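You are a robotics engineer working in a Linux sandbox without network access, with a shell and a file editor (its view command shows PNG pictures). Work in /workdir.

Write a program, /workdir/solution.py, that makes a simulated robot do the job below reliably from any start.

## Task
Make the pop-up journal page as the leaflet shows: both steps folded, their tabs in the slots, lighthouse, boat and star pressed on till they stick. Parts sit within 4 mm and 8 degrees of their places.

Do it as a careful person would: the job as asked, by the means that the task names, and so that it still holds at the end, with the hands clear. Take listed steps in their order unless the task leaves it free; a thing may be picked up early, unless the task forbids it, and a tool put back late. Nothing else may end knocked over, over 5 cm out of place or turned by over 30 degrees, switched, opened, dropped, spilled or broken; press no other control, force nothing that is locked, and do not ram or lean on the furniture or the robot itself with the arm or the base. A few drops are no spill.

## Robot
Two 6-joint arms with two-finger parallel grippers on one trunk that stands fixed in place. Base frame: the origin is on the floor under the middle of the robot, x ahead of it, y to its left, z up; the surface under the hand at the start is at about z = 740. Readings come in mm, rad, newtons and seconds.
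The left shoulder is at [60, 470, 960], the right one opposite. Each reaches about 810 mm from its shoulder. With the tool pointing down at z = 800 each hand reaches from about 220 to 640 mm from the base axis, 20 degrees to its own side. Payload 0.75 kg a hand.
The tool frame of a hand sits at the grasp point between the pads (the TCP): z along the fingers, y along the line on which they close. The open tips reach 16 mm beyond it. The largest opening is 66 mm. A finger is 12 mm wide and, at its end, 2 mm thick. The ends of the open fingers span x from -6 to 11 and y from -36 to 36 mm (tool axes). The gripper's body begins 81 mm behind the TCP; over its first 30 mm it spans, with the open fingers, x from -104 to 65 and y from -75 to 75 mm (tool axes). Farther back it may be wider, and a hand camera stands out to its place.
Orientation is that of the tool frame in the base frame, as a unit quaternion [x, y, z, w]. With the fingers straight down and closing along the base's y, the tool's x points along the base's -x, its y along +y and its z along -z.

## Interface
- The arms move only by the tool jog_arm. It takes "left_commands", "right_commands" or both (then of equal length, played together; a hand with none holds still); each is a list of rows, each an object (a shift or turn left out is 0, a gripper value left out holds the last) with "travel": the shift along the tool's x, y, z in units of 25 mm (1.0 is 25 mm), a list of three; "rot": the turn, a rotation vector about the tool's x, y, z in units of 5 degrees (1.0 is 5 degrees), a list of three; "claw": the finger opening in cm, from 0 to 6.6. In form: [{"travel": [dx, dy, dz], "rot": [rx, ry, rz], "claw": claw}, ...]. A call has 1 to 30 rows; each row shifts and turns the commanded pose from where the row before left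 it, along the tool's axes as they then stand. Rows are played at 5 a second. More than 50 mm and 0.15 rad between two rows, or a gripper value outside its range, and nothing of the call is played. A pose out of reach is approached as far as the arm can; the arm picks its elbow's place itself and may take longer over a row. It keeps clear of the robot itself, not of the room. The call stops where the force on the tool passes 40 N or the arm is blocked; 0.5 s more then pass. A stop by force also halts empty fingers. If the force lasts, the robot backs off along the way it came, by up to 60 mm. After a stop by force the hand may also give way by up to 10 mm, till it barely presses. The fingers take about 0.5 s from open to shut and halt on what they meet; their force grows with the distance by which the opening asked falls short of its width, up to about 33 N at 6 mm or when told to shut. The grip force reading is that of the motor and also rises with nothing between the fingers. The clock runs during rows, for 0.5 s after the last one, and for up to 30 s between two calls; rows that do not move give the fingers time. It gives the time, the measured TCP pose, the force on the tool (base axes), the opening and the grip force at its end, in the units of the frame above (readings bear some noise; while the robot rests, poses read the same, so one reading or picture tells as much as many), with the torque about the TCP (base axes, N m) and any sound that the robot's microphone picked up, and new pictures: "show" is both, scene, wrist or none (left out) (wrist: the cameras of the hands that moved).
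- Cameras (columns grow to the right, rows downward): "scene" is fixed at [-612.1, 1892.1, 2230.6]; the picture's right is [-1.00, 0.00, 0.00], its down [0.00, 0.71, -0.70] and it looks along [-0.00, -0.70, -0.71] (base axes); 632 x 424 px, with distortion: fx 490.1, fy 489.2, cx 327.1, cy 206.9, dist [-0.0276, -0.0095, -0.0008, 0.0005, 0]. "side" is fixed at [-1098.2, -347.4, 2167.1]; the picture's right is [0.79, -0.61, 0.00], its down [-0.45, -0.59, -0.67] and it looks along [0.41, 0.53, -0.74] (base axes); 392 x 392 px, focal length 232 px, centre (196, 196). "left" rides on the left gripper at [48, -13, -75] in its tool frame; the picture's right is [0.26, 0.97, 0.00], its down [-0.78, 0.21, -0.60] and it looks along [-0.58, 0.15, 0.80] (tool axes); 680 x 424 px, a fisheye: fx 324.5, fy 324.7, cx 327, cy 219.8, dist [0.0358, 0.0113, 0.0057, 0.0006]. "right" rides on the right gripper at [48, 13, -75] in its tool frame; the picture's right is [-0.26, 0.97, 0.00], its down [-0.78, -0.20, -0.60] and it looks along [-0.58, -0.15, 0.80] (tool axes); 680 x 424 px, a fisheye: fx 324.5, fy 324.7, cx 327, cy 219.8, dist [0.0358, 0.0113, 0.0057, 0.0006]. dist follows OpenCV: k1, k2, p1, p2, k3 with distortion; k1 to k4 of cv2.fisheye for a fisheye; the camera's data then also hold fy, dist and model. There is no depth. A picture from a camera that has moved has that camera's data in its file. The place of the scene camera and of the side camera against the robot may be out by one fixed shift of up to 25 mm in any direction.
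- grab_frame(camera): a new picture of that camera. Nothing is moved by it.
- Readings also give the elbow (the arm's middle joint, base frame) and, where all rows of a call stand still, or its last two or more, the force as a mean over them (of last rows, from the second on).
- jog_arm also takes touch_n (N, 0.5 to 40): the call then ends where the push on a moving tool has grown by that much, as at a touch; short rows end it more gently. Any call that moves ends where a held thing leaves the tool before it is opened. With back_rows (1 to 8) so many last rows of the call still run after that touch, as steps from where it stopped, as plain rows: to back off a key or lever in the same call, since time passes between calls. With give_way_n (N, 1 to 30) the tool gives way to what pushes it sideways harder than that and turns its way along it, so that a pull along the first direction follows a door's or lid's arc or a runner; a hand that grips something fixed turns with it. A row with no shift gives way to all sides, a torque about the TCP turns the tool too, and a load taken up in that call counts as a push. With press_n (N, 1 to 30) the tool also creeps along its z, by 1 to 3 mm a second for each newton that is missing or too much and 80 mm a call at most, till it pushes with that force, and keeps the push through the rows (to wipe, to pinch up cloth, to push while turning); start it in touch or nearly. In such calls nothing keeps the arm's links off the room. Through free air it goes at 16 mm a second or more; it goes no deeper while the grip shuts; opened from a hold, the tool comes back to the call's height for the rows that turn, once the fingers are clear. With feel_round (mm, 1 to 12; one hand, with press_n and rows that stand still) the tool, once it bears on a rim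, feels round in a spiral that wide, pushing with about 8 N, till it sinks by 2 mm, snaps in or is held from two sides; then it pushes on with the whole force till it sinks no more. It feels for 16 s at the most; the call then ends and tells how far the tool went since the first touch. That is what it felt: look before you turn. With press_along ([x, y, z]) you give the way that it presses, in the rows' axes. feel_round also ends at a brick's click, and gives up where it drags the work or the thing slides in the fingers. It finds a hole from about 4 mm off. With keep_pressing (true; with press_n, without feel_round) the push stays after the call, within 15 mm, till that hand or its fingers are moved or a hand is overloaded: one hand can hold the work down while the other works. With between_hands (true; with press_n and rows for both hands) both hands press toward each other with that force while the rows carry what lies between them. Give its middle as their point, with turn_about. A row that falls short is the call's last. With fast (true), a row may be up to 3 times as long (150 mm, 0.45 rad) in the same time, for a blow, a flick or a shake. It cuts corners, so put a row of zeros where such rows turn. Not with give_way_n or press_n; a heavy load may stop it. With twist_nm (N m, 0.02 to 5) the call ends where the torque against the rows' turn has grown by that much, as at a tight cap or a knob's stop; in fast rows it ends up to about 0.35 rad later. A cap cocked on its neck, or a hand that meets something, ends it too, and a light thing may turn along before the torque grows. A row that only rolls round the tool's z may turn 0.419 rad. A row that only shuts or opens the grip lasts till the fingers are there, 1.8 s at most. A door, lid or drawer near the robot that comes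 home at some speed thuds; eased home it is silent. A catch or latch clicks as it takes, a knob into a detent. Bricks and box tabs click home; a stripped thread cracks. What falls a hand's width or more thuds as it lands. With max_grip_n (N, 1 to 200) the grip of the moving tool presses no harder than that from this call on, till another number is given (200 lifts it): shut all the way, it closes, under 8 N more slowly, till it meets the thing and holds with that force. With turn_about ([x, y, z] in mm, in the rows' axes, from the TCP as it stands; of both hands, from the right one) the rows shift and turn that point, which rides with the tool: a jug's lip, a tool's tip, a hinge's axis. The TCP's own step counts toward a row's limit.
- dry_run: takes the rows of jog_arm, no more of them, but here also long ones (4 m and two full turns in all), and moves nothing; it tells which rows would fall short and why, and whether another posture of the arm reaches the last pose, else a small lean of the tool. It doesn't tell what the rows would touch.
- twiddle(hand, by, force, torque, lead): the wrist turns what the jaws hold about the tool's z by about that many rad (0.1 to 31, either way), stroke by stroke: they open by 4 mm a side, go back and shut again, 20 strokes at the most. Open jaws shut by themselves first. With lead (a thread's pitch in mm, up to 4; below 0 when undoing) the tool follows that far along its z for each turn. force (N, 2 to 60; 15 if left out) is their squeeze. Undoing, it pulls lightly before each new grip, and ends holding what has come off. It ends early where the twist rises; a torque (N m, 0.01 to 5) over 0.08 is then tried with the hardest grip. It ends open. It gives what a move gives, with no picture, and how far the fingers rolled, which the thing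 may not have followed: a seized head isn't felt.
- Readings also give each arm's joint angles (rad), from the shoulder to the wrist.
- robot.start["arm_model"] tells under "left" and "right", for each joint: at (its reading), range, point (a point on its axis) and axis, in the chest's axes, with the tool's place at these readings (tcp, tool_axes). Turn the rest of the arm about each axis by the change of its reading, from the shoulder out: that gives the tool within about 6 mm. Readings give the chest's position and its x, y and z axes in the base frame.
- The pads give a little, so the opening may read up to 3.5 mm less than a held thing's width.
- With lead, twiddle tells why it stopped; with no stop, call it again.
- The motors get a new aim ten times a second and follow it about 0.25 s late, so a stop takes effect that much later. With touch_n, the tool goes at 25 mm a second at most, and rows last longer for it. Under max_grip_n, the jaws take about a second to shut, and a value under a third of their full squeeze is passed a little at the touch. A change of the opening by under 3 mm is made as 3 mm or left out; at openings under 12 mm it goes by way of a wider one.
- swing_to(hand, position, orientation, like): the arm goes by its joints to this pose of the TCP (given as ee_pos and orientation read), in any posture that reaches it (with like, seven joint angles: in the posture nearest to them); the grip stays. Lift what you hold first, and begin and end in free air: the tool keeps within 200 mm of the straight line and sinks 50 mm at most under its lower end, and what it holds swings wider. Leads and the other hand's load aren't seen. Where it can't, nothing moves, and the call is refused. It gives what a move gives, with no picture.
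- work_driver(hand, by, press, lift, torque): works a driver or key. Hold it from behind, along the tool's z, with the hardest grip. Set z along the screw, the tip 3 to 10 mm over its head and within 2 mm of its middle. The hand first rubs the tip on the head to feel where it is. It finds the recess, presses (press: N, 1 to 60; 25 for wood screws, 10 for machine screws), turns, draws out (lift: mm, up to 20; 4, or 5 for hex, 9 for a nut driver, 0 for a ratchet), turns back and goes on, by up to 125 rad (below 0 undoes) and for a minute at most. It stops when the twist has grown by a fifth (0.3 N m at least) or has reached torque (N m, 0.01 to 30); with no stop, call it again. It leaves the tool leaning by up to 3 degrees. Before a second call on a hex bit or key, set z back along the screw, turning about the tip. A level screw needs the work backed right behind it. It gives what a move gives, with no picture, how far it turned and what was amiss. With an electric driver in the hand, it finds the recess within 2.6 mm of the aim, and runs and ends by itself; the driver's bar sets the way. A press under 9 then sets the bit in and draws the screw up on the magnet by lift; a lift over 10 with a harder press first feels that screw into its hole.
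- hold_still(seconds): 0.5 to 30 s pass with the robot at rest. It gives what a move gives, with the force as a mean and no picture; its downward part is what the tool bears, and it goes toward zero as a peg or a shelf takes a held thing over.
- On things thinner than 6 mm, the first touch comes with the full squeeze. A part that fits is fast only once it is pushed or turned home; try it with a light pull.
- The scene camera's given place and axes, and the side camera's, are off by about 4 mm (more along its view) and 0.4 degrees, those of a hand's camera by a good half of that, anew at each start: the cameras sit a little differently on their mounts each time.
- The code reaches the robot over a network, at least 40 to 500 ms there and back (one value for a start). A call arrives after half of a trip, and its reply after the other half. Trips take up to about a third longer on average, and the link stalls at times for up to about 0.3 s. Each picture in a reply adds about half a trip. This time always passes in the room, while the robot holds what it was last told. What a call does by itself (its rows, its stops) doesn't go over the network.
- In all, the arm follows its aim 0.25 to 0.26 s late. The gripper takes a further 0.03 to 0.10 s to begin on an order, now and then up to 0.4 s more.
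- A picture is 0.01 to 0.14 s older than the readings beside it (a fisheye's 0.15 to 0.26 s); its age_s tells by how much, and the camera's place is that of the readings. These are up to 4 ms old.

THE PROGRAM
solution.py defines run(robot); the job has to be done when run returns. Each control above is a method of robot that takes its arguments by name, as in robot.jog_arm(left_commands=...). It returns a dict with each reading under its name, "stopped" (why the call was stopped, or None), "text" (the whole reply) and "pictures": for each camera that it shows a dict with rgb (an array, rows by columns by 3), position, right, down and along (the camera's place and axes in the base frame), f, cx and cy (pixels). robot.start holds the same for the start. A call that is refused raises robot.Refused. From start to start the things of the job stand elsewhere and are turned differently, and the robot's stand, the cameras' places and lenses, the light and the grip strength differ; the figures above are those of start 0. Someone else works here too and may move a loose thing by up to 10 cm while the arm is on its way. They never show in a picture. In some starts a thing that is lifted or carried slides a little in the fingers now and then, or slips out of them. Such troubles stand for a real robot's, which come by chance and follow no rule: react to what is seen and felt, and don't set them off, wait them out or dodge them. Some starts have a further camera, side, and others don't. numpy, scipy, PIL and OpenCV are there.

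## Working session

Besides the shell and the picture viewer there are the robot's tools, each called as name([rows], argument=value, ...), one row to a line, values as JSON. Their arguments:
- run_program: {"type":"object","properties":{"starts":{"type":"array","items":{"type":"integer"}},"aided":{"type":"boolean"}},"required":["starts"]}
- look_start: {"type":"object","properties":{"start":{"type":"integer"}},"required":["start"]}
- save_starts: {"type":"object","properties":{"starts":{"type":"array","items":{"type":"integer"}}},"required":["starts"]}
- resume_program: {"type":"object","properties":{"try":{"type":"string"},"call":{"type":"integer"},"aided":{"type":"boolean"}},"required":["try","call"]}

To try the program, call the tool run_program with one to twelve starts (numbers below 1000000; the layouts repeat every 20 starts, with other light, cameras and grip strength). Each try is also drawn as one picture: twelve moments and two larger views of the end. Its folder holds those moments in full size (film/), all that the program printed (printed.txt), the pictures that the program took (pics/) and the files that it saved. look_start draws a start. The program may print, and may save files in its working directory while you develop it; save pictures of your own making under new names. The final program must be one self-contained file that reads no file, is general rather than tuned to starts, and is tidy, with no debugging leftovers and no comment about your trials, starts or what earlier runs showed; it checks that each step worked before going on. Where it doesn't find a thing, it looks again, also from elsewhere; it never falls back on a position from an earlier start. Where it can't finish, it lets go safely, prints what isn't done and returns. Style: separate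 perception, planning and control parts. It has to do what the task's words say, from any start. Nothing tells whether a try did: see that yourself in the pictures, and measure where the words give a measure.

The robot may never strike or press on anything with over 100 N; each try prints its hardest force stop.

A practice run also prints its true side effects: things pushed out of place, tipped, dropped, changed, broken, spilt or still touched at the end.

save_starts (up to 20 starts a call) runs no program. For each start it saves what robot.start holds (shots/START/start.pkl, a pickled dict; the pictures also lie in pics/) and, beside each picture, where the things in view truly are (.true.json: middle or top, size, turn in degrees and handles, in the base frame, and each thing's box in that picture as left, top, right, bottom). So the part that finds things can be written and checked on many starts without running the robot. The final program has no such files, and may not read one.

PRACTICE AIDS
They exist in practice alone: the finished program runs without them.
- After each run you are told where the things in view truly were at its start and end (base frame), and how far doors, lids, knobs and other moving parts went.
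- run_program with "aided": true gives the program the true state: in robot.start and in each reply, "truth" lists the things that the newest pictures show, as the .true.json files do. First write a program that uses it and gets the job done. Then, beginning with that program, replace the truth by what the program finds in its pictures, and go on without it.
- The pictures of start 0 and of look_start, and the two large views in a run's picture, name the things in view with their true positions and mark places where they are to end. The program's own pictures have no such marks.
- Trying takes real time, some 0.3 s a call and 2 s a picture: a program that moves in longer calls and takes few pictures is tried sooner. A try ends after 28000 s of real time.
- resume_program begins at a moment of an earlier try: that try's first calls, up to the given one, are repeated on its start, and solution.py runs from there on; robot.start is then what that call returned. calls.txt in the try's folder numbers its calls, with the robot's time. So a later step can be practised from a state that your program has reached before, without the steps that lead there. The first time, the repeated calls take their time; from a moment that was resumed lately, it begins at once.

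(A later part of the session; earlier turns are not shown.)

View /workdir/pics/a.png

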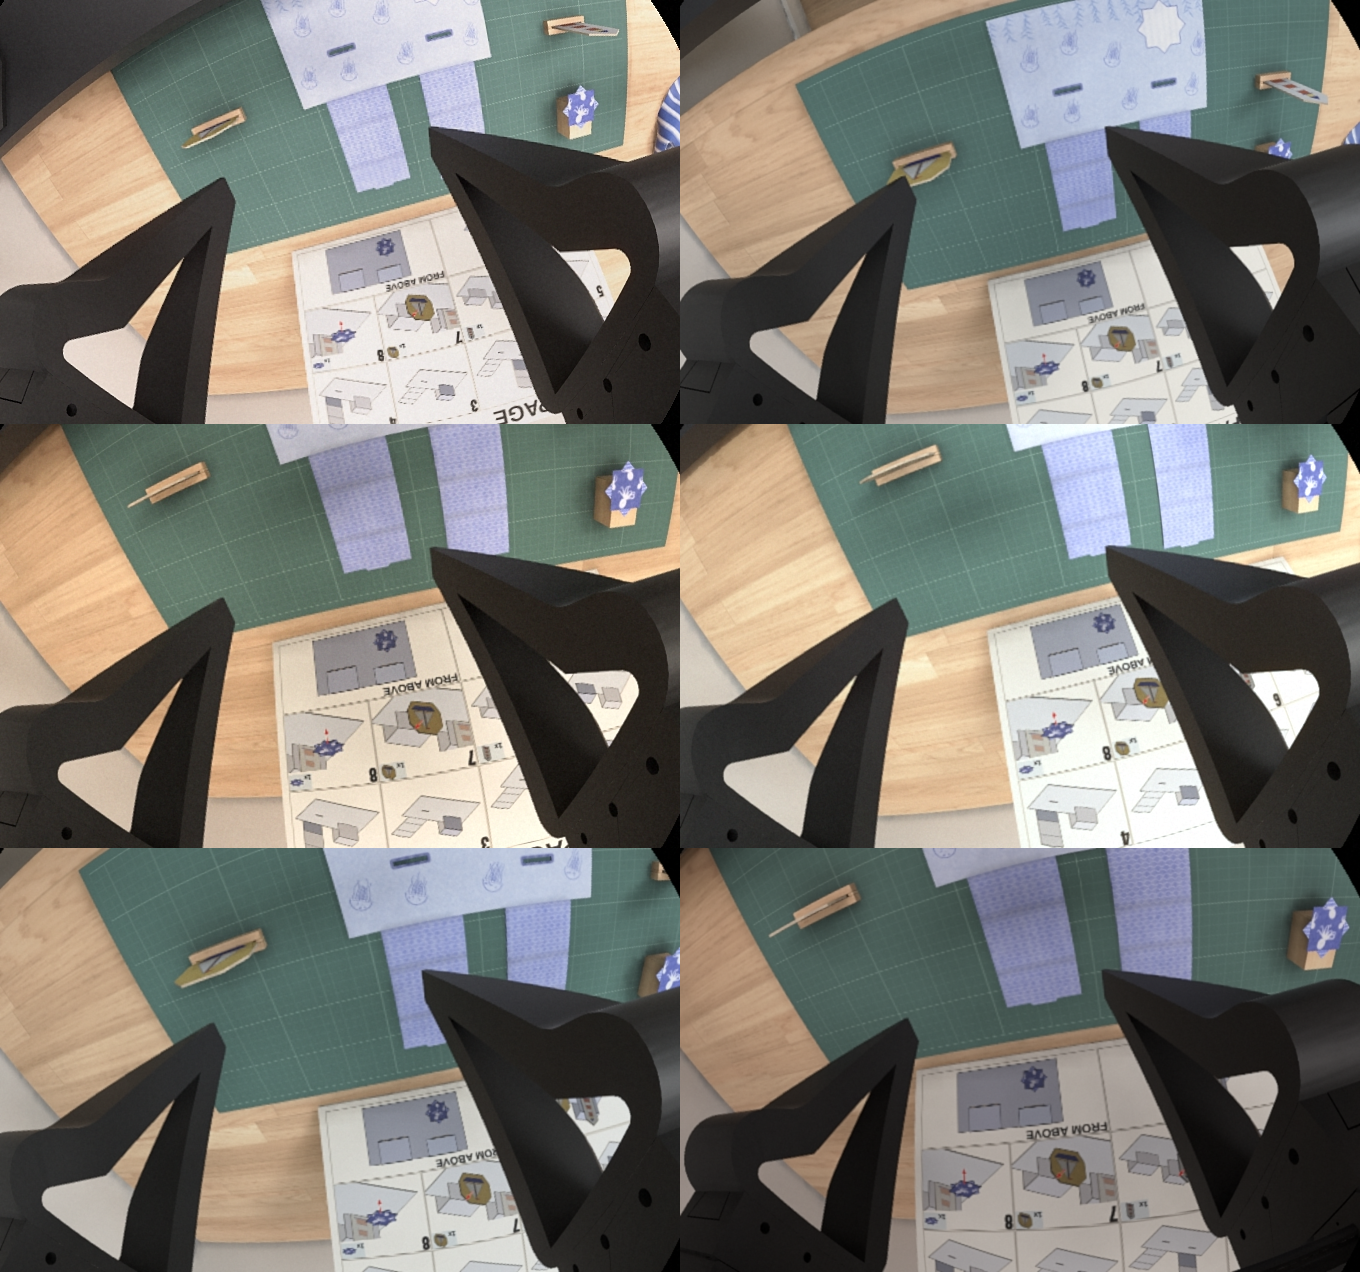

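View /workdir/pics/b.png

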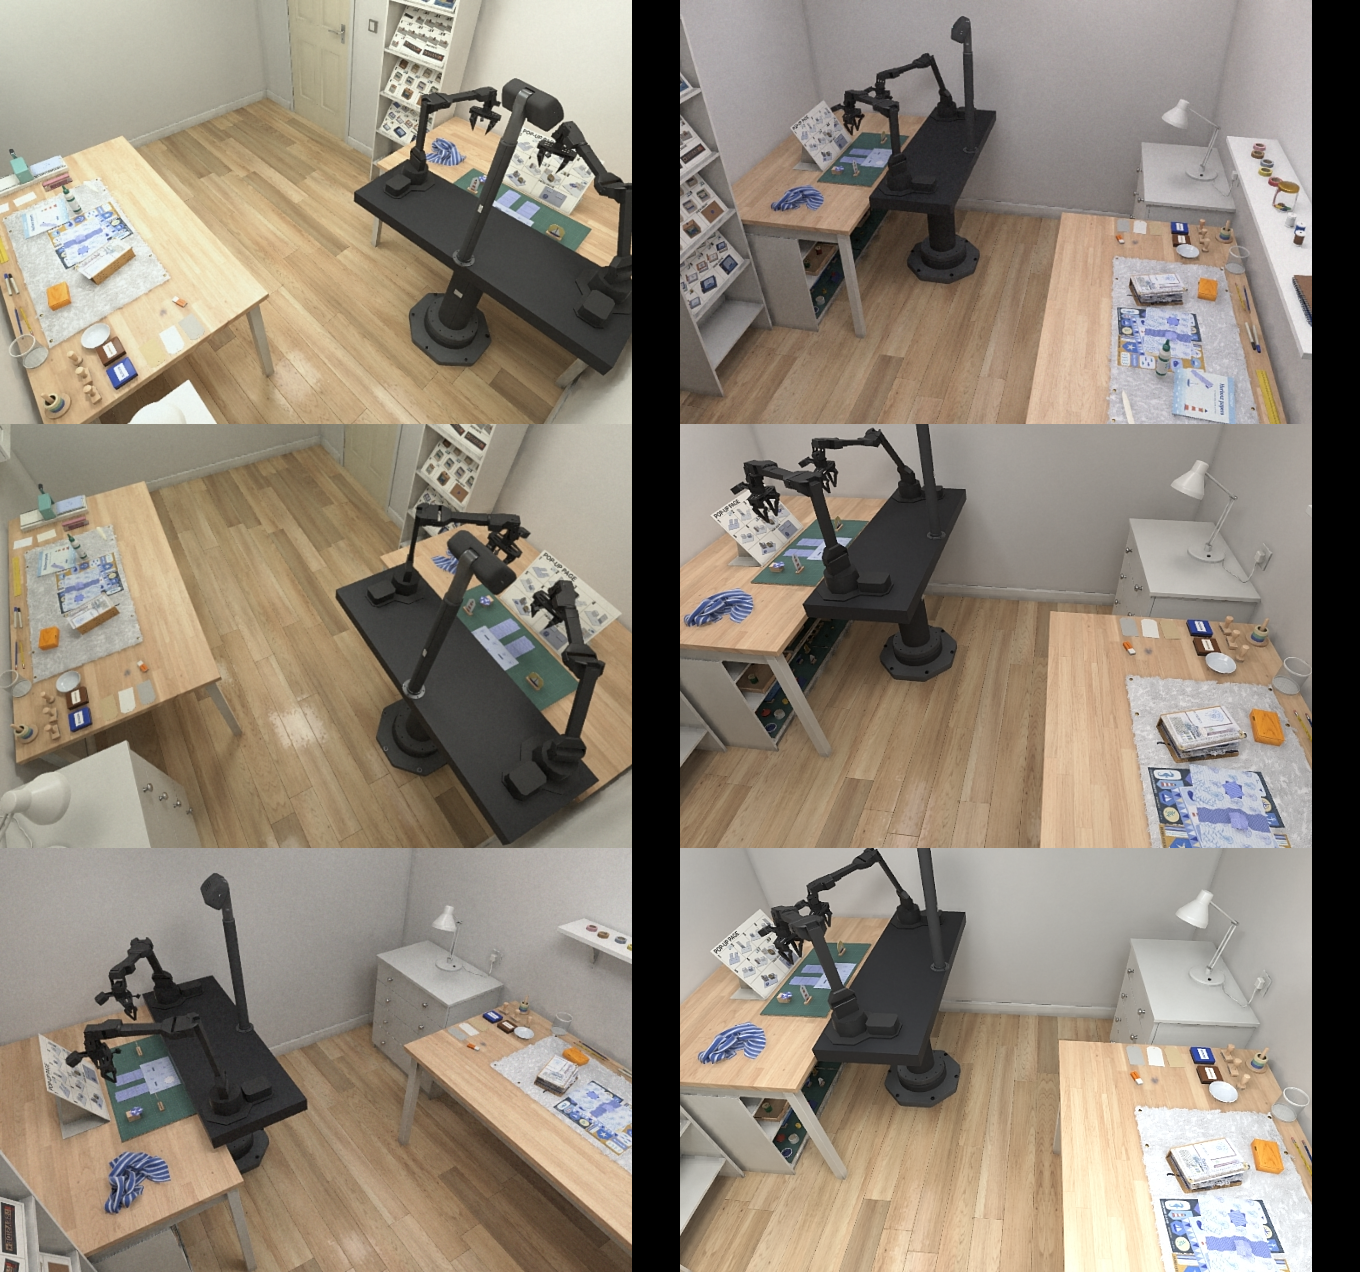

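```bash
mkdir -p /workdir/dev; cd /workdir/dev; cat > lib0.py <<'EOF'
import numpy as np, cv2, pickle, math
from scipy.spatial.transform import Rotation as Rot
np.set_printoptions(precision=1, suppress=True, linewidth=200)
DOWN = np.array([[-1.,0,0],[0,1,0],[0,0,-1]])
def rx(d): return Rot.from_euler('x',d,degrees=True).as_matrix()
def ry(d): return Rot.from_euler('y',d,degrees=True).as_matrix()
def rz(d): return Rot.from_euler('z',d,degrees=True).as_matrix()
class Arm:
    def __init__(s, robot, side):
        s.robot, s.side = robot, side
        s.take(robot.start); s.cp, s.cR = s.p.copy(), s.R.copy()
    def take(s, r):
        s.r = r
        s.p = np.array(r[s.side+'_ee_pos'],float); s.R = Rot.from_quat(r[s.side+'_orientation']).as_matrix()
        s.f = np.array(r[s.side+'_contact_force']); s.w = r[s.side+'_grip_width']
    def rows(s, p, R, step=25., ang=6., claw=None):
        d = np.asarray(p,float)-s.cp; rv = Rot.from_matrix(s.cR.T@R).as_rotvec()
        n = max(1,int(math.ceil(max(np.linalg.norm(d)/step, np.degrees(np.linalg.norm(rv))/ang))))
        out=[]; Rc=s.cR
        for i in range(n):
            row={'travel':list(map(float,Rc.T@d/n/25.)),'rot':list(map(float,np.degrees(rv)/n/5.))}
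            if claw is not None: row['claw']=claw/10.
            out.append(row); Rc=Rc@Rot.from_rotvec(rv/n).as_matrix()
        return out
    def go(s, p, R, step=25., ang=6., claw=None, **kw):
        rows=s.rows(p,R,step,ang,claw)
        for i in range(0,len(rows),30):
            r=s.robot.jog_arm(**{s.side+'_commands':rows[i:i+30]},**kw); s.take(r)
        s.cp=np.array(p,float); s.cR=R.copy()
        print(s.side,'cmd',s.cp,'err',s.p-s.cp,'rot',np.degrees(Rot.from_matrix(s.R@R.T).as_rotvec()),'F',s.f,'w',s.w,'t',r['t'],r['stopped'])
        return r
LOG=[]
def snap(robot, cam, name):
    r=robot.grab_frame(camera=cam)
    LOG.append((name,r)); pickle.dump(LOG,open('log.pkl','wb'))
    return r
EOF
cat > e1.py <<'EOF'
def run(robot):
    R=Arm(robot,'right'); L=Arm(robot,'left')
    print(robot.start.get('truth'))
    r=R.go([330,-60,1000],ry(-30)@DOWN); print(r['text']); print(list(r))
    r=snap(robot,'right','a'); print(r['text']); print(list(r))
    for p,t in [([420,-60,960],-35),([420,40,960],-35),([420,130,960],-35),([430,-80,880],-35),([430,30,880],-35),([430,130,880],-35)]:
        R.go(p,rz(8)@ry(t)@DOWN); snap(robot,'right','l')
    R.go([340,-20,900],DOWN); snap(robot,'right','p')
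    R.go([340,-20,830],DOWN); snap(robot,'right','p')
    R.go([440,-20,800],DOWN); snap(robot,'right','p')
    R.go([500,-20,800],DOWN); snap(robot,'right','p')
    R.go([380,-20,790],DOWN); snap(robot,'right','p')
    R.go([380,-20,900],DOWN)
    R.go([340,-190,880],DOWN); snap(robot,'right','b')
    L.go([440,250,860],DOWN); snap(robot,'left','s')
    L.go([340,250,900],DOWN); snap(robot,'left','s')
    L.go([340,110,900],DOWN); snap(robot,'left','s')
    L.go([340,110,830],DOWN); snap(robot,'left','s')
EOF
cat lib0.py e1.py > ../solution.py
```

```text
(no output)
```

run_program(starts=[2], aided=true)

```text
start 2: the program ran to its end; ended at 37 s after 35 calls; force stops 0; side effects: none; picture: runs/002_start2/film.png
truly, at the start (base frame, mm): gummed lighthouse cutout middle [402.0, 250.0, 796.0], turned -90.0 degrees; gummed boat cutout middle [400.0, -190.0, 783.0], turned -90.0 degrees; gummed paper star middle [500.0, 250.0, 779.0], turned -90.0 degrees; pop-up page middle [352.0, 30.0, 750.0], turned -90.0 degrees; pop-up page low step back middle [441.0, -22.0, 750.0], turned to 0.1 degrees (shut 90.0, open 0.0); pop-up page low step top middle [486.0, -22.0, 750.0], turned to 0.0 degrees (shut 90.0, open 0.0); pop-up project board middle [430.0, 30.0, 759.0], turned -90.0 degrees; pop-up page low step face middle [531.0, -22.0, 750.0], turned to 0.0 degrees (shut 90.0, open 0.0); pop-up page tall step back middle [448.0, 88.0, 750.0], turned to 0.1 degrees (shut 90.0, open 0.0); pop-up page tall step top middle [493.0, 88.0, 750.0], turned to 0.0 degrees (shut 90.0, open 0.0); pop-up page tall step face middle [538.0, 88.0, 750.0], turned to 0.0 degrees (shut 90.0, open 0.0); pop-up leaflet middle [705.0, 30.0, 873.0],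 turned -90.0 degrees
truly, at the end (base frame, mm): gummed lighthouse cutout middle [402.0, 250.0, 796.0], turned -90.0 degrees; gummed boat cutout middle [400.0, -190.0, 783.0], turned -90.0 degrees; gummed paper star middle [500.0, 250.0, 779.0], turned -90.0 degrees; pop-up page middle [352.0, 30.0, 750.0], turned -90.0 degrees; pop-up page tall step back middle [448.0, 88.0, 750.0], turned to 0.1 degrees (shut 90.0, open 0.0); pop-up project board middle [430.0, 30.0, 759.0], turned -90.0 degrees; pop-up page tall step top middle [493.0, 88.0, 750.0], turned to 0.0 degrees (shut 90.0, open 0.0); pop-up page low step back middle [441.0, -22.0, 750.0], turned to 0.1 degrees (shut 90.0, open 0.0); pop-up page low step top middle [486.0, -22.0, 750.0], turned to 0.0 degrees (shut 90.0, open 0.0); pop-up page tall step face middle [538.0, 88.0, 750.0], turned to 0.0 degrees (shut 90.0, open 0.0); pop-up page low step face middle [531.0, -22.0, 750.0], turned to 0.0 degrees (shut 90.0, open 0.0); pop-up leaflet middle [705.0, 30.0, 873.0], turned -90.0 degrees
truly, parts that move: pop-up page low step back turns from 90 (shut) to 0 (open) degrees: 0.1 at the start, 0.1 to 0.1 on the way, 0.1 at the end; pop-up page low step top turns from 90 (shut) to 0 (open) degrees: 0 at the start, 0 to 0 on the way, 0 at the end; pop-up page low step face turns from 90 (shut) to 0 (open) degrees: 0 at the start, 0 to 0 on the way, 0 at the end; pop-up page tall step back turns from 90 (shut) to 0 (open) degrees: 0.1 at the start, 0.1 to 0.1 on the way, 0.1 at the end; pop-up page tall step top turns from 90 (shut) to 0 (open) degrees: 0 at the start, 0 to 0 on the way, 0 at the end; pop-up page tall step face turns from 90 (shut) to 0 (open) degrees: 0 at the start, 0 to 0 on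 the way, 0 at the end
, 1225.3]
right joints allow a turn about the tool's z of: [1.745, -4.363]
chest position: [-0.1, -0.0, 959.9]
chest axes: [[1.0, 0.0, 0.0], [0.0, 1.0, 0.0], [0.0, 0.0, 1.0]]
['stopped', 'text', 't', 'left_ee_pos', 'left_orientation', 'left_contact_force', 'left_torque', 'left_grip_width', 'left_grip_force', 'left_joint angles', 'left_elbow', 'right_ee_pos', 'right_orientation', 'right_contact_force', 'right_torque', 'right_grip_width', 'right_grip_force', 'right_joint angles', 'right_elbow', "right joints allow a turn about the tool's z of", 'chest position', 'chest axes', 'truth', 'pictures']
taken
['stopped', 'text', 'taken', 'truth', 'pictures']
right cmd [420. -60. 960.] err [-3.3  1.1  3. ] rot [ 0.4  0.3 -0.4] F [-1.3 -2.3 -0.1] w 66.0 t 3.7 None
right cmd [420.  40. 960.] err [ 0.6 -1.1  1.5] rot [ 0.   0.  -0.4] F [-2.4 -6.3 -1.5] w 66.0 t 5.6 None
right cmd [420. 130. 960.] err [ -0.3 -56.7   4.2] rot [ 0.4 -0.2 -0.1] F [-2.1 -4.4 -0.6] w 66.0 t 7.0 None
right cmd [430. -80. 880.] err [ -1.4 -54.2  -6.4] rot [-0.3  0.5  0.1] F [ 2.2  3.8 -1.3] w 66.0 t 10.0 None
right cmd [430.  30. 880.] err [ -2.6 -59.2   2.9] rot [ 0.2  0.  -0.4] F [-2.5 -3.9 -0.2] w 66.0 t 12.0 None
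right cmd [430. 130. 880.] err [  2.6 -57.    2.7] rot [ 0.3 -0.2 -0.5] F [-4.2 -9.  -0.3] w 66.0 t 14.0 None
right cmd [340. -20. 900.] err [ -1.  -54.4  -4.6] rot [-0.3  0.1 -0.1] F [ 1.9  5.4 -0.3] w 66.0 t 16.6 None
right cmd [340. -20. 830.] err [  0.2 -52.5   6.1] rot [ 0.7 -0.5 -0.2] F [0.1 0.2 0.7] w 66.0 t 18.2 None
right cmd [440. -20. 800.] err [ -3.5 -56.7   0.8] rot [ 0.1  0.1 -0.2] F [-4.5 -4.3  0.3] w 66.0 t 20.2 None
right cmd [500. -20. 800.] err [ -1.8 -55.9   1.5] rot [ 0.3  0.2 -0.2] F [-6.  -5.7 -0.4] w 66.0 t 21.9 None
right cmd [380. -20. 790.] err [ -1.1 -57.4  -8.4] rot [-0.5  0.6  0.1] F [ 2.5  4.5 -2. ] w 66.0 t 23.9 None
right cmd [380. -20. 900.] err [ -2.  -57.6 -13.2] rot [-0.9  1.   0. ] F [-0.8  0.2 -1.9] w 66.0 t 25.9 None
right cmd [ 340. -190.  880.] err [ -2.4 -54.5  -1.3] rot [ 0.2  0.3 -0.1] F [ 2.8  3.  -1.4] w 66.0 t 28.2 None
left cmd [440. 250. 860.] err [-2.7 -2.6  2.1] rot [0.1 0.5 0. ] F [-3.9  1.8  1. ] w 66.0 t 31.0 None
left cmd [340. 250. 900.] err [ 5.1  0.8 -1.9] rot [ 0.2  0.1 -0.1] F [ 2.9 -1.4 -0.8] w 66.0 t 33.1 None
left cmd [340. 110. 900.] err [ 0.7  4.6 -0.4] rot [ 0.5 -0.1 -0.2] F [-3.4  3.8  0.8] w 66.0 t 35.4 None
left cmd [340. 110. 830.] err [ 5.  -0.4  6.1] rot [-0.1 -0.5 -0.1] F [ 0.7 -0.3  0.8] w 66.0 t 37.0 None
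```

```bash
cd /workdir; ls runs/002_start2 runs/002_start2/*/; cat runs/002_start2/calls.txt | cut -c1-300; cat runs/002_start2/printed.txt | head -40 | cut -c1-1500
```

```text
runs/002_start2:
calls.txt
film
film.png
log.pkl
pics
printed.txt
solution.py

runs/002_start2/film/:
00_0s.png
01_6s.png
02_6s.png
03_12s.png
04_18s.png
05_18s.png
06_24s.png
07_24s.png
08_31s.png
09_37s.png
10_37s.png
11_37s.png

runs/002_start2/pics/:
000_left.json
000_left.png
000_right.json
000_right.png
000_scene.json
000_scene.png
000_side.json
000_side.png
002_right.json
002_right.png
004_right.json
004_right.png
007_right.json
007_right.png
009_right.json
009_right.png
011_right.json
011_right.png
014_right.json
014_right.png
016_right.json
016_right.png
018_right.json
018_right.png
021_right.json
021_right.png
023_right.json
023_right.png
025_right.json
025_right.png
028_right.json
028_right.png
031_right.json
031_right.png
034_left.json
034_left.png
036_left.json
036_left.png
038_left.json
038_left.png
041_left.json
041_left.png
1 1.9 s jog_arm
2 2.1 s grab_frame
3 3.7 s jog_arm
4 3.9 s grab_frame
5 5.6 s jog_arm
6 5.8 s grab_frame
7 7.0 s jog_arm
8 7.2 s grab_frame
9 10.0 s jog_arm
10 10.2 s grab_frame
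11 12.0 s jog_arm
12 12.2 s grab_frame
13 14.0 s jog_arm
14 14.2 s grab_frame
15 16.6 s jog_arm
16 16.8 s grab_frame
17 18.2 s jog_arm
18 18.4 s grab_frame
19 20.2 s jog_arm
20 20.4 s grab_frame
21 21.9 s jog_arm
22 22.1 s grab_frame
23 23.9 s jog_arm
24 24.1 s grab_frame
25 25.9 s jog_arm
26 28.2 s jog_arm
27 28.4 s grab_frame
28 31.0 s jog_arm
29 31.4 s grab_frame
30 33.1 s jog_arm
31 33.4 s grab_frame
32 35.4 s jog_arm
33 35.6 s grab_frame
34 37.0 s jog_arm
35 37.2 s grab_frame
[{'name': 'gummed lighthouse cutout', 'centre': [402.0, 250.0, 796.0], 'size': [42.0, 94.0, 2.0], 'yaw': -90.0, 'tilt': 88, 'foot_top_z': [749.0, 843.0]}, {'name': 'gummed boat cutout', 'centre': [400.0, -190.0, 783.0], 'size': [68.0, 68.0, 2.0], 'yaw': -90.0, 'tilt': 90, 'foot_top_z': [749.0, 817.0]}, {'name': 'gummed paper star', 'centre': [500.0, 250.0, 779.0], 'size': [58.0, 58.0, 1.0], 'yaw': -90.0, 'tilt': 0, 'foot_top_z': [778.0, 780.0]}, {'name': 'pop-up page', 'centre': [352.0, 30.0, 750.0], 'size': [230.0, 140.0, 2.0], 'yaw': -90.0, 'tilt': 0, 'foot_top_z': [749.0, 751.0]}, {'name': 'pop-up page low step back', 'centre': [441.0, -22.0, 750.0], 'moves': 'turns', 'axis': [0.0, -1.0, 0.0], 'pivot': [422.0, -22.0, 750.0], 'now': 0.1, 'shut_open': [90.0, 0.0]}, {'name': 'pop-up page low step top', 'centre': [486.0, -22.0, 750.0], 'moves': 'turns', 'axis': [0.0, -1.0, 0.0], 'pivot': [460.0, -22.0, 750.0], 'now': 0.0, 'shut_open': [90.0, 0.0]}, {'name': 'pop-up project board', 'centre': [430.0, 30.0, 759.0], 'size': [660.0, 320.0, 39.0], 'yaw': -90.0, 'tilt': 0, 'foot_top_z': [740.0, 779.0]}, {'name': 'pop-up page low step face', 'centre': [531.0, -22.0, 750.0], 'handles': [[541.0, -22.0, 750.0]], 'moves': 'turns', 'axis': [0.0, -1.0, 0.0], 'pivot': [512.0, -22.0, 750.0], 'now': 0.0, 'shut_open':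 [90.0, 0.0]}, {'name': 'pop-up page tall step back', 'centre': [448.0, 88.0, 750.0], 'moves': 'turns', 'axis': [0.0, -1.0, 0.0], 'pivot': [422.0, 88.0, 750.0], 'now': 0.1, 'shut_o
right cmd [ 330.  -60. 1000.] err [ 1.7  0.6 -5.3] rot [-0.2  0.6 -0.2] F [2.3 5.2 0.7] w 66.0 t 1.9 None
t: 1.9
left_ee_pos: [352.9, 291.1, 1044.6]
left_orientation: [0.001, 1.0, 0.007, -0.008]
left_contact_force: [0.5, 1.5, 0.3]
left_torque: [-0.01, -0.01, -0.01]
left_grip_width: 66.0
left_grip_force: 0.0
left_joint angles: [0.55, -0.038, 0.0, 1.669, -0.003, 1.534, 0.546]
left_elbow: [101.0, 445.0, 1262.2]
right_ee_pos: [331.7, -59.4, 994.7]
right_orientation: [0.001, 0.967, -0.002, 0.254]
right_contact_force: [2.3, 5.2, 0.7]
right_torque: [-0.03, 0.04, 0.0]
right_grip_width: 66.0
right_grip_force: 0.1
right_joint angles: [1.171, 0.326, 0.0, 1.435, -0.506, 1.216, 1.311]
right_elbow: [119.0, -330.0, 1225.3]
right joints allow a turn about the tool's z of: [1.745, -4.363]
chest position: [-0.1, -0.0, 959.9]
chest axes: [[1.0, 0.0, 0.0], [0.0, 1.0, 0.0], [0.0, 0.0, 1.0]]
['stopped', 'text', 't', 'left_ee_pos', 'left_orientation', 'left_contact_force', 'left_torque', 'left_grip_width', 'left_grip_force', 'left_joint angles', 'left_elbow', 'right_ee_pos', 'right_orientation', 'right_contact_force', 'right_torque', 'right_grip_width', 'right_grip_force', 'right_joint angles', 'right_elbow', "right joints allow a turn about the tool's z of", 'chest position', 'chest axes', 'truth', 'pictures']
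taken
['stopped', 'text', 'taken', 'truth', 'pictures']
right cmd [420. -60. 960.] err [-3.3  1.1  3. ] rot [ 0.4  0.3 -0.4] F [-1.3 -2.3 -0.1] w 66.0 t 3.7 None
right cmd [420.  40. 960.] err [ 0.6 -1.1  1.5] rot [ 0.   0.  -0.4] F [-2.4 -6.3 -1.5] w 66.0 t 5.6 None
right cmd [420. 130. 960.] err [ -0.3 -56.7   4.2] rot [ 0.4 -0.2 -0.1] F [-2.1 -4.4 -0.6] w 66.0 t 7.0 None
right cmd [430. -80. 880.] err [ -1.4 -54.2  -6.4] rot [-0.3  0.5  0.1] F [ 2.2  3.8 -1.3] w 66.0 t 10.0 None
right cmd [430.  30. 880.] err [ -2.6 -59.2   2.9] rot [ 0.2  0.  -0.4] F [-2.5 -3.9 -0.2] w 66.0 t 12.0 None
right cmd [430. 130. 880.] err [  2.6 -57.    2.7] rot [ 0.3 -0.2 -0.5] F [-4.2 -9.  -0.3] w 66.0 t 14.0 None
right cmd [340. -20. 900.] err [ -1.  -54.4  -4.6] rot [-0.3  0.1 -0.1] F [ 1.9  5.4 -0.3] w 66.0 t 16.6 None
right cmd [340. -20. 830.] err [  0.2 -52.5   6.1] rot [ 0.7 -0.5 -0.2] F [0.1 0.2 0.7] w 66.0 t 18.2 None
right cmd [440. -20. 800.] err [ -3.5 -56.7   0.8] rot [ 0.1  0.1 -0.2] F [-4.5 -4.3  0.3] w 66.0 t 20.2 None
right cmd [500. -20. 800.] err [ -1.8 -55.9   1.5] rot [ 0.3  0.2 -0.2] F [-6.  -5.7 -0.4] w 66.0 t 21.9 None
right cmd [380. -20. 790.] err [ -1.1 -57.4  -8.4] rot [-0.5  0.6  0.1] F [ 2.5  4.5 -2. ] w 66.0 t 23.9 None
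right cmd [380. -20. 900.] err [ -2.  -57.6 -13.2] rot [-0.9  1.   0. ] F [-0.8  0.2 -1.9] w 66.0 t 25.9 None
right cmd [ 340. -190.  880.] err [ -2.4 -54.5  -1.3] rot [ 0.2  0.3 -0.1] F [ 2.8  3.  -1.4] w 66.0 t 28.2 None
left cmd [440. 250. 860.] err [-2.7 -2.6  2.1] rot [0.1 0.5 0. ] F [-3.9  1.8  1. ] w 66.0 t 31.0 None
left cmd [340. 250. 900.] err [ 5.1  0.8 -1.9] rot [ 0.2  0.1 -0.1] F [ 2.9 -1.4 -0.8] w 66.0 t 33.1 None
```

View /workdir/runs/002_start2/film.png

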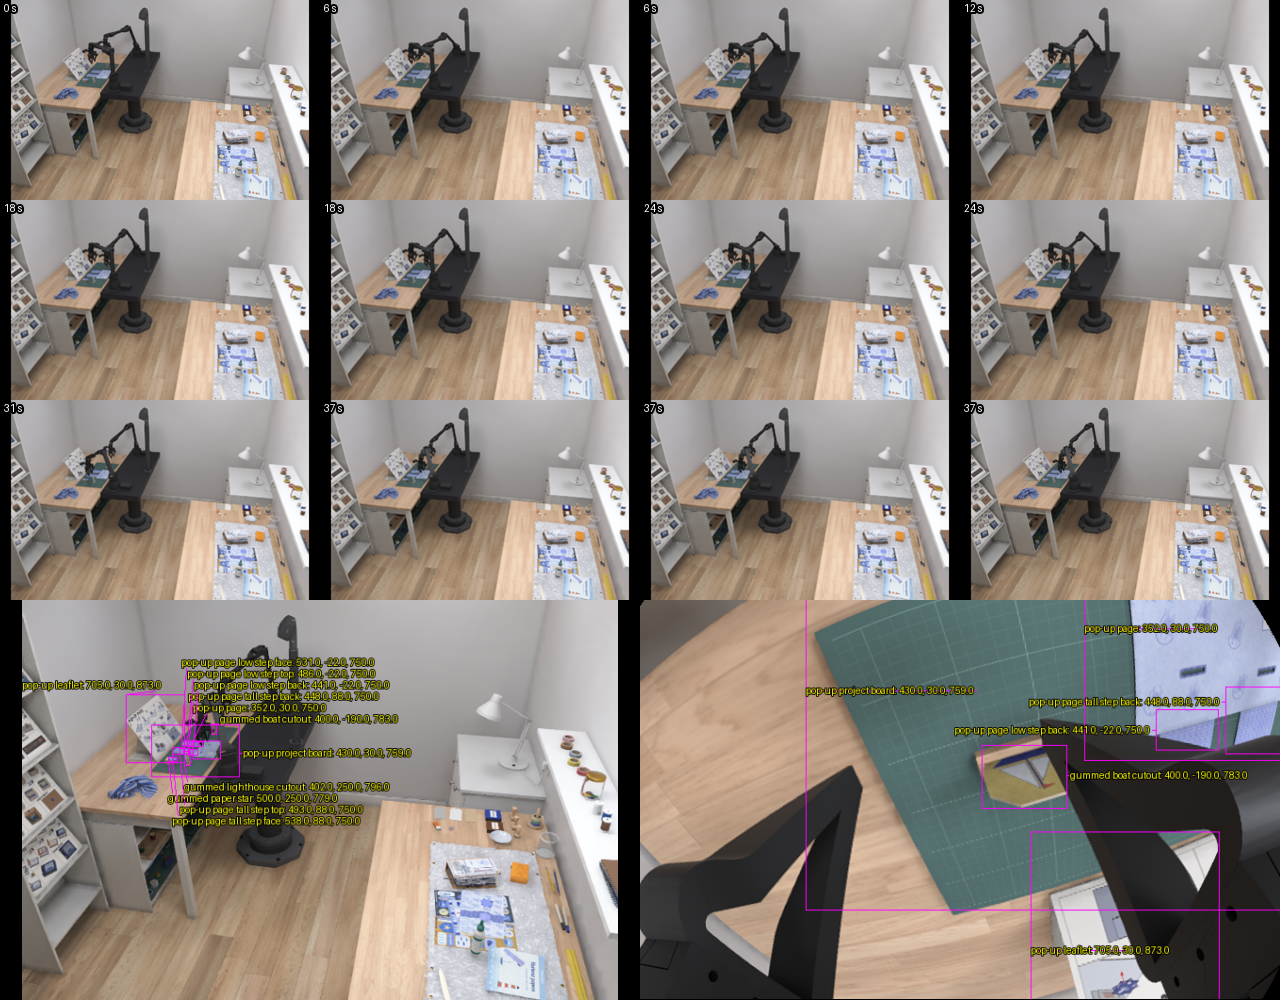

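```bash
cd /workdir; cat > dev/mont.py <<'EOF'
import sys
from PIL import Image, ImageDraw
def mont(files,out,cols=2,scale=1.0,rot=False,crop=None):
    ims=[Image.open(f).convert('RGB') for f in files]
    if crop: ims=[i.crop(crop) for i in ims]
    if rot: ims=[i.rotate(180) for i in ims]
    ims=[i.resize((int(i.width*scale),int(i.height*scale)),Image.LANCZOS) for i in ims]
    w=max(i.width for i in ims);h=max(i.height for i in ims)
    W=Image.new('RGB',(w*cols,h*((len(ims)+cols-1)//cols)))
    for k,(im,f) in enumerate(zip(ims,files)):
        ImageDraw.Draw(im).text((3,3),f.split('/')[-1],fill=(255,0,0)); W.paste(im,((k%cols)*w,(k//cols)*h))
    W.save(out)
if __name__=='__main__':
    import argparse
    a=argparse.ArgumentParser(); a.add_argument('files',nargs='+'); a.add_argument('-o',default='/workdir/pics/a.png'); a.add_argument('-c',type=int,default=2); a.add_argument('-s',type=float,default=1); a.add_argument('-r',action='store_true'); a.add_argument('--crop',type=int,nargs=4)
    a=a.parse_args(); mont(a.files,a.o,a.c,a.s,a.r,a.crop)
EOF
cd runs/002_start2/pics; python3 /workdir/dev/mont.py 004_right.png 007_right.png 009_right.png 011_right.png 014_right.png 016_right.png -r
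```

```text
(no output)
```

View /workdir/pics/a.png

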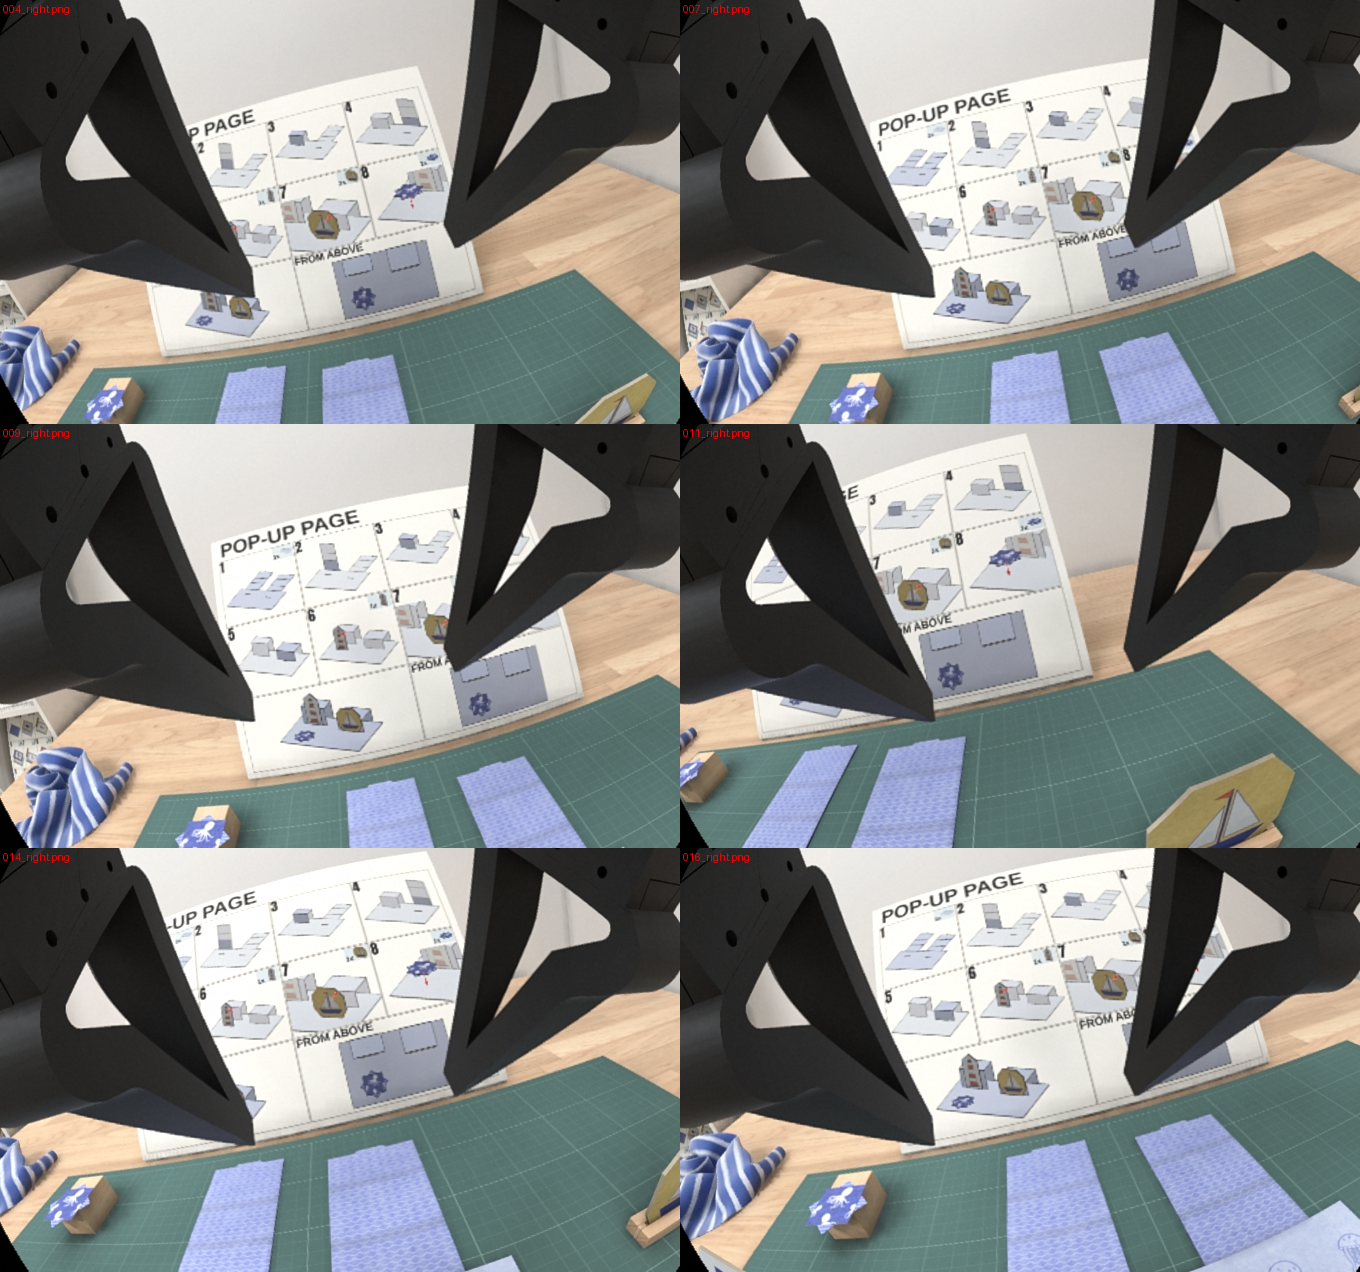

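```bash
cd /workdir/runs/002_start2/pics; python3 /workdir/dev/mont.py 018_right.png 021_right.png 023_right.png 025_right.png 028_right.png 034_left.png 036_left.png 041_left.png -r
```

```text
(no output)
```

View /workdir/pics/a.png

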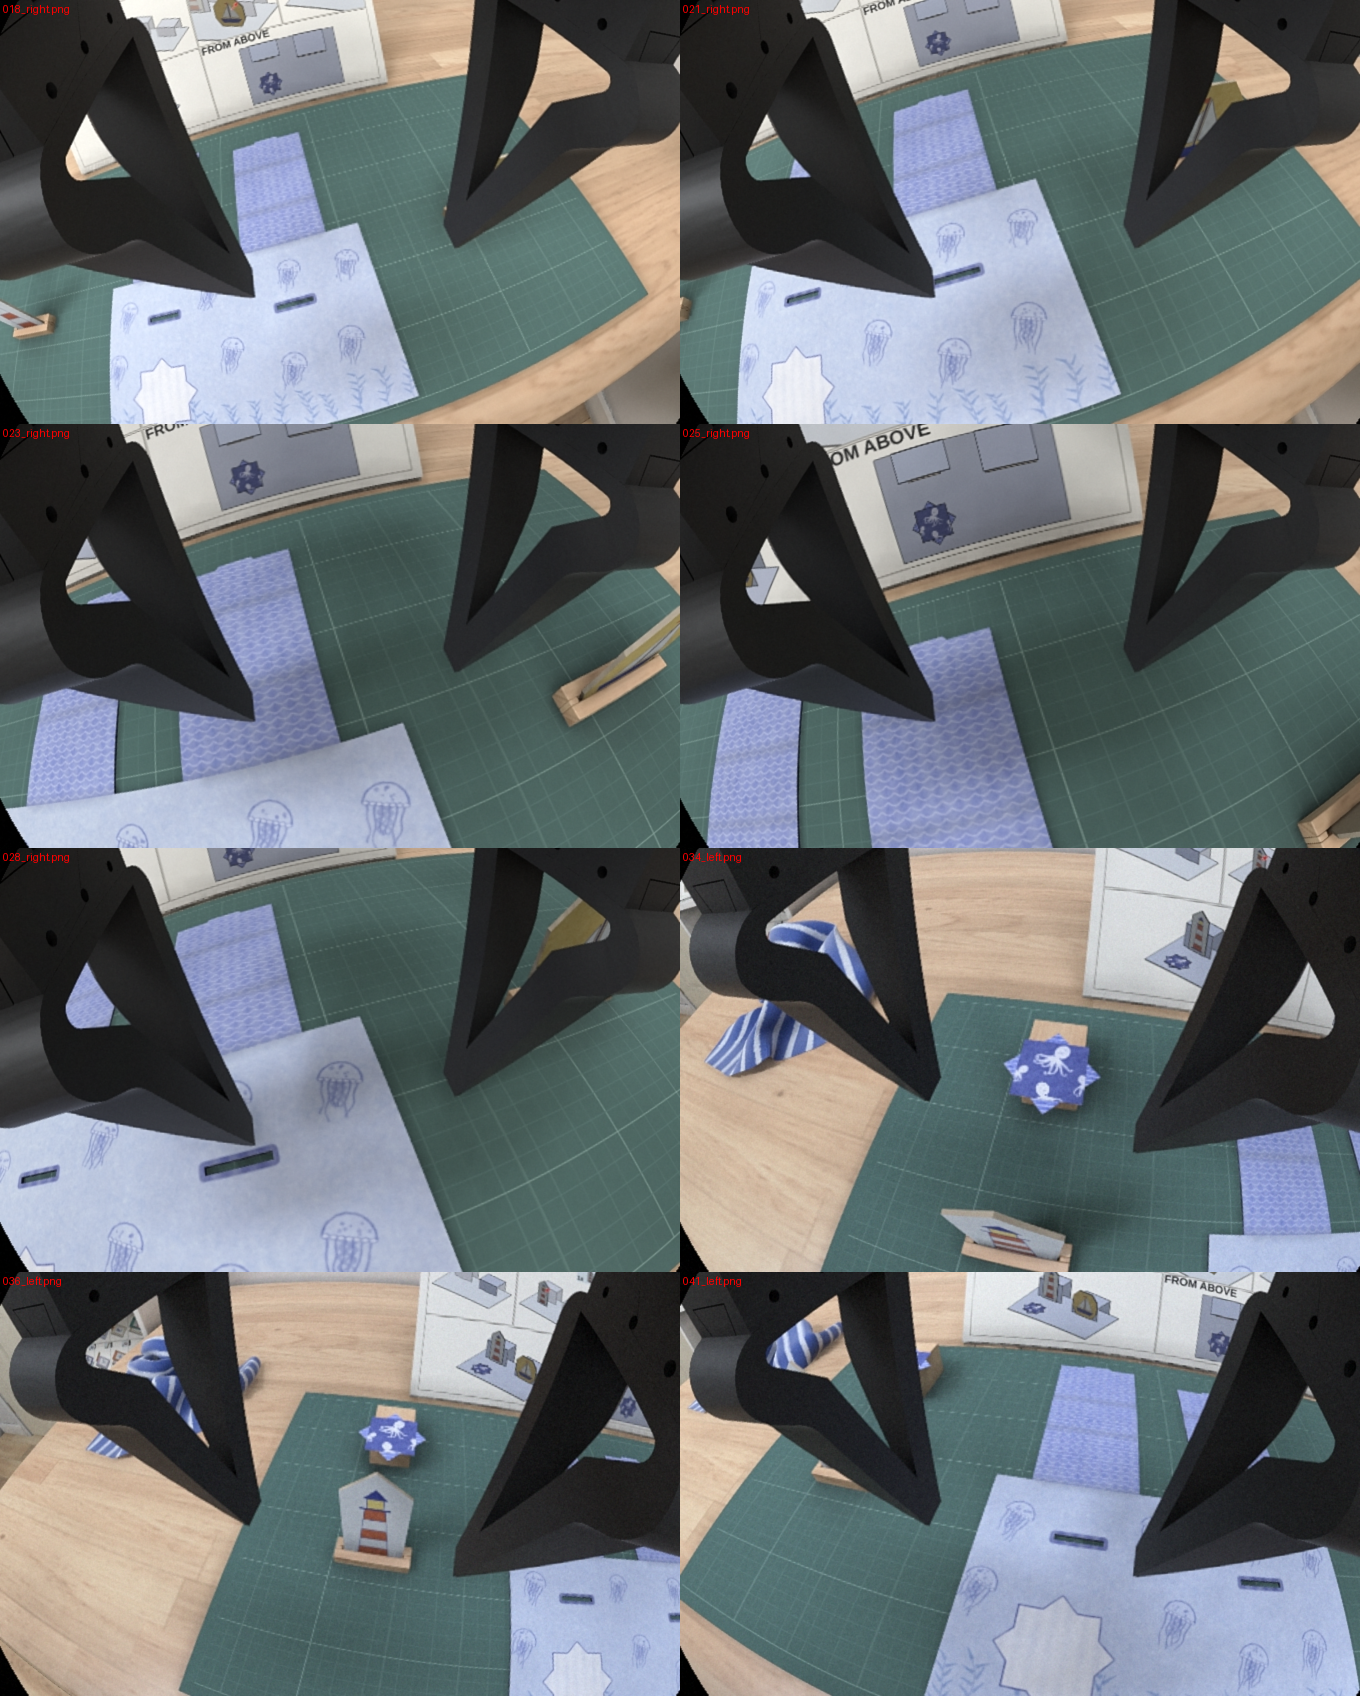

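```bash
cd /workdir/dev; cat >> lib0.py <<'EOF'
def cam_in_tool(side):
    sg = 1 if side=='left' else -1
    r=np.array([0.26*sg,0.97,0]); a=np.array([-0.58,0.15*sg,0.80]); a/=np.linalg.norm(a); r-=a*(r@a); r/=np.linalg.norm(r)
    return np.array([48,-13*sg,-75.]), np.c_[r,np.cross(a,r),a]
def lookat(side, eye, tgt, down):
    a=np.asarray(tgt,float)-eye; a/=np.linalg.norm(a); r=np.cross(down,a); r/=np.linalg.norm(r)
    C=np.c_[r,np.cross(a,r),a]; t,Rc=cam_in_tool(side); R=C@Rc.T
    return np.asarray(eye,float)-R@t, R
def sync(A):
    if np.linalg.norm(A.p-A.cp)>20: print('RESYNC',A.r['text'][:300]); A.cp=A.p.copy(); A.cR=A.R.copy()
EOF
cat > e2.py <<'EOF'
def run(robot):
    R=Arm(robot,'right'); L=Arm(robot,'left')
    L.go([330,450,1000],DOWN)
    n=np.array([-.89,0,.45]); u=np.array([.45,0,.89]); o=np.array([609,30,742.])
    def panel(A,y,h,d=150):
        t=o+u*h+[0,y,0]; p,Rr=lookat(A.side,t+n*d,t,[0,0,1.]); A.go(p,Rr); sync(A); snap(robot,A.side,'l')
    for y,h in [(-50,215),(-150,215),(-150,135),(-50,135),(-100,75)]: panel(R,y,h)
    R.go([420,-200,950],DOWN)
    # low side views, hand pointing toward +y
    for p,t,yaw in [([500,-100,790],-50,90),([440,-90,790],-50,90),([540,-100,780],-55,90)]:
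        R.go(p,rz(yaw)@ry(t)@DOWN); sync(R); snap(robot,'right','side')
    R.go([450,-150,950],DOWN); R.go([300,-350,950],DOWN)
    for y,h in [(150,215),(50,215),(50,135),(150,135),(100,75)]: panel(L,y,h)
    L.go([430,250,950],DOWN)
    L.go([350,250,830],ry(-35)@DOWN); sync(L); snap(robot,'left','lh')
    L.go([430,250,950],DOWN)
    L.go([480,250,880],DOWN)
    L.go([500,250,815],DOWN); sync(L); snap(robot,'left','star')
    L.go([500,330,900],rz(-90)@ry(-40)@DOWN); sync(L)
    L.go([500,310,810],rz(-90)@ry(-40)@DOWN); sync(L); snap(robot,'left','star')
    L.go([400,310,810],rz(-90)@ry(-40)@DOWN); sync(L); snap(robot,'left','lh')
EOF
cat lib0.py e2.py > ../solution.py
```

```text
(no output)
```

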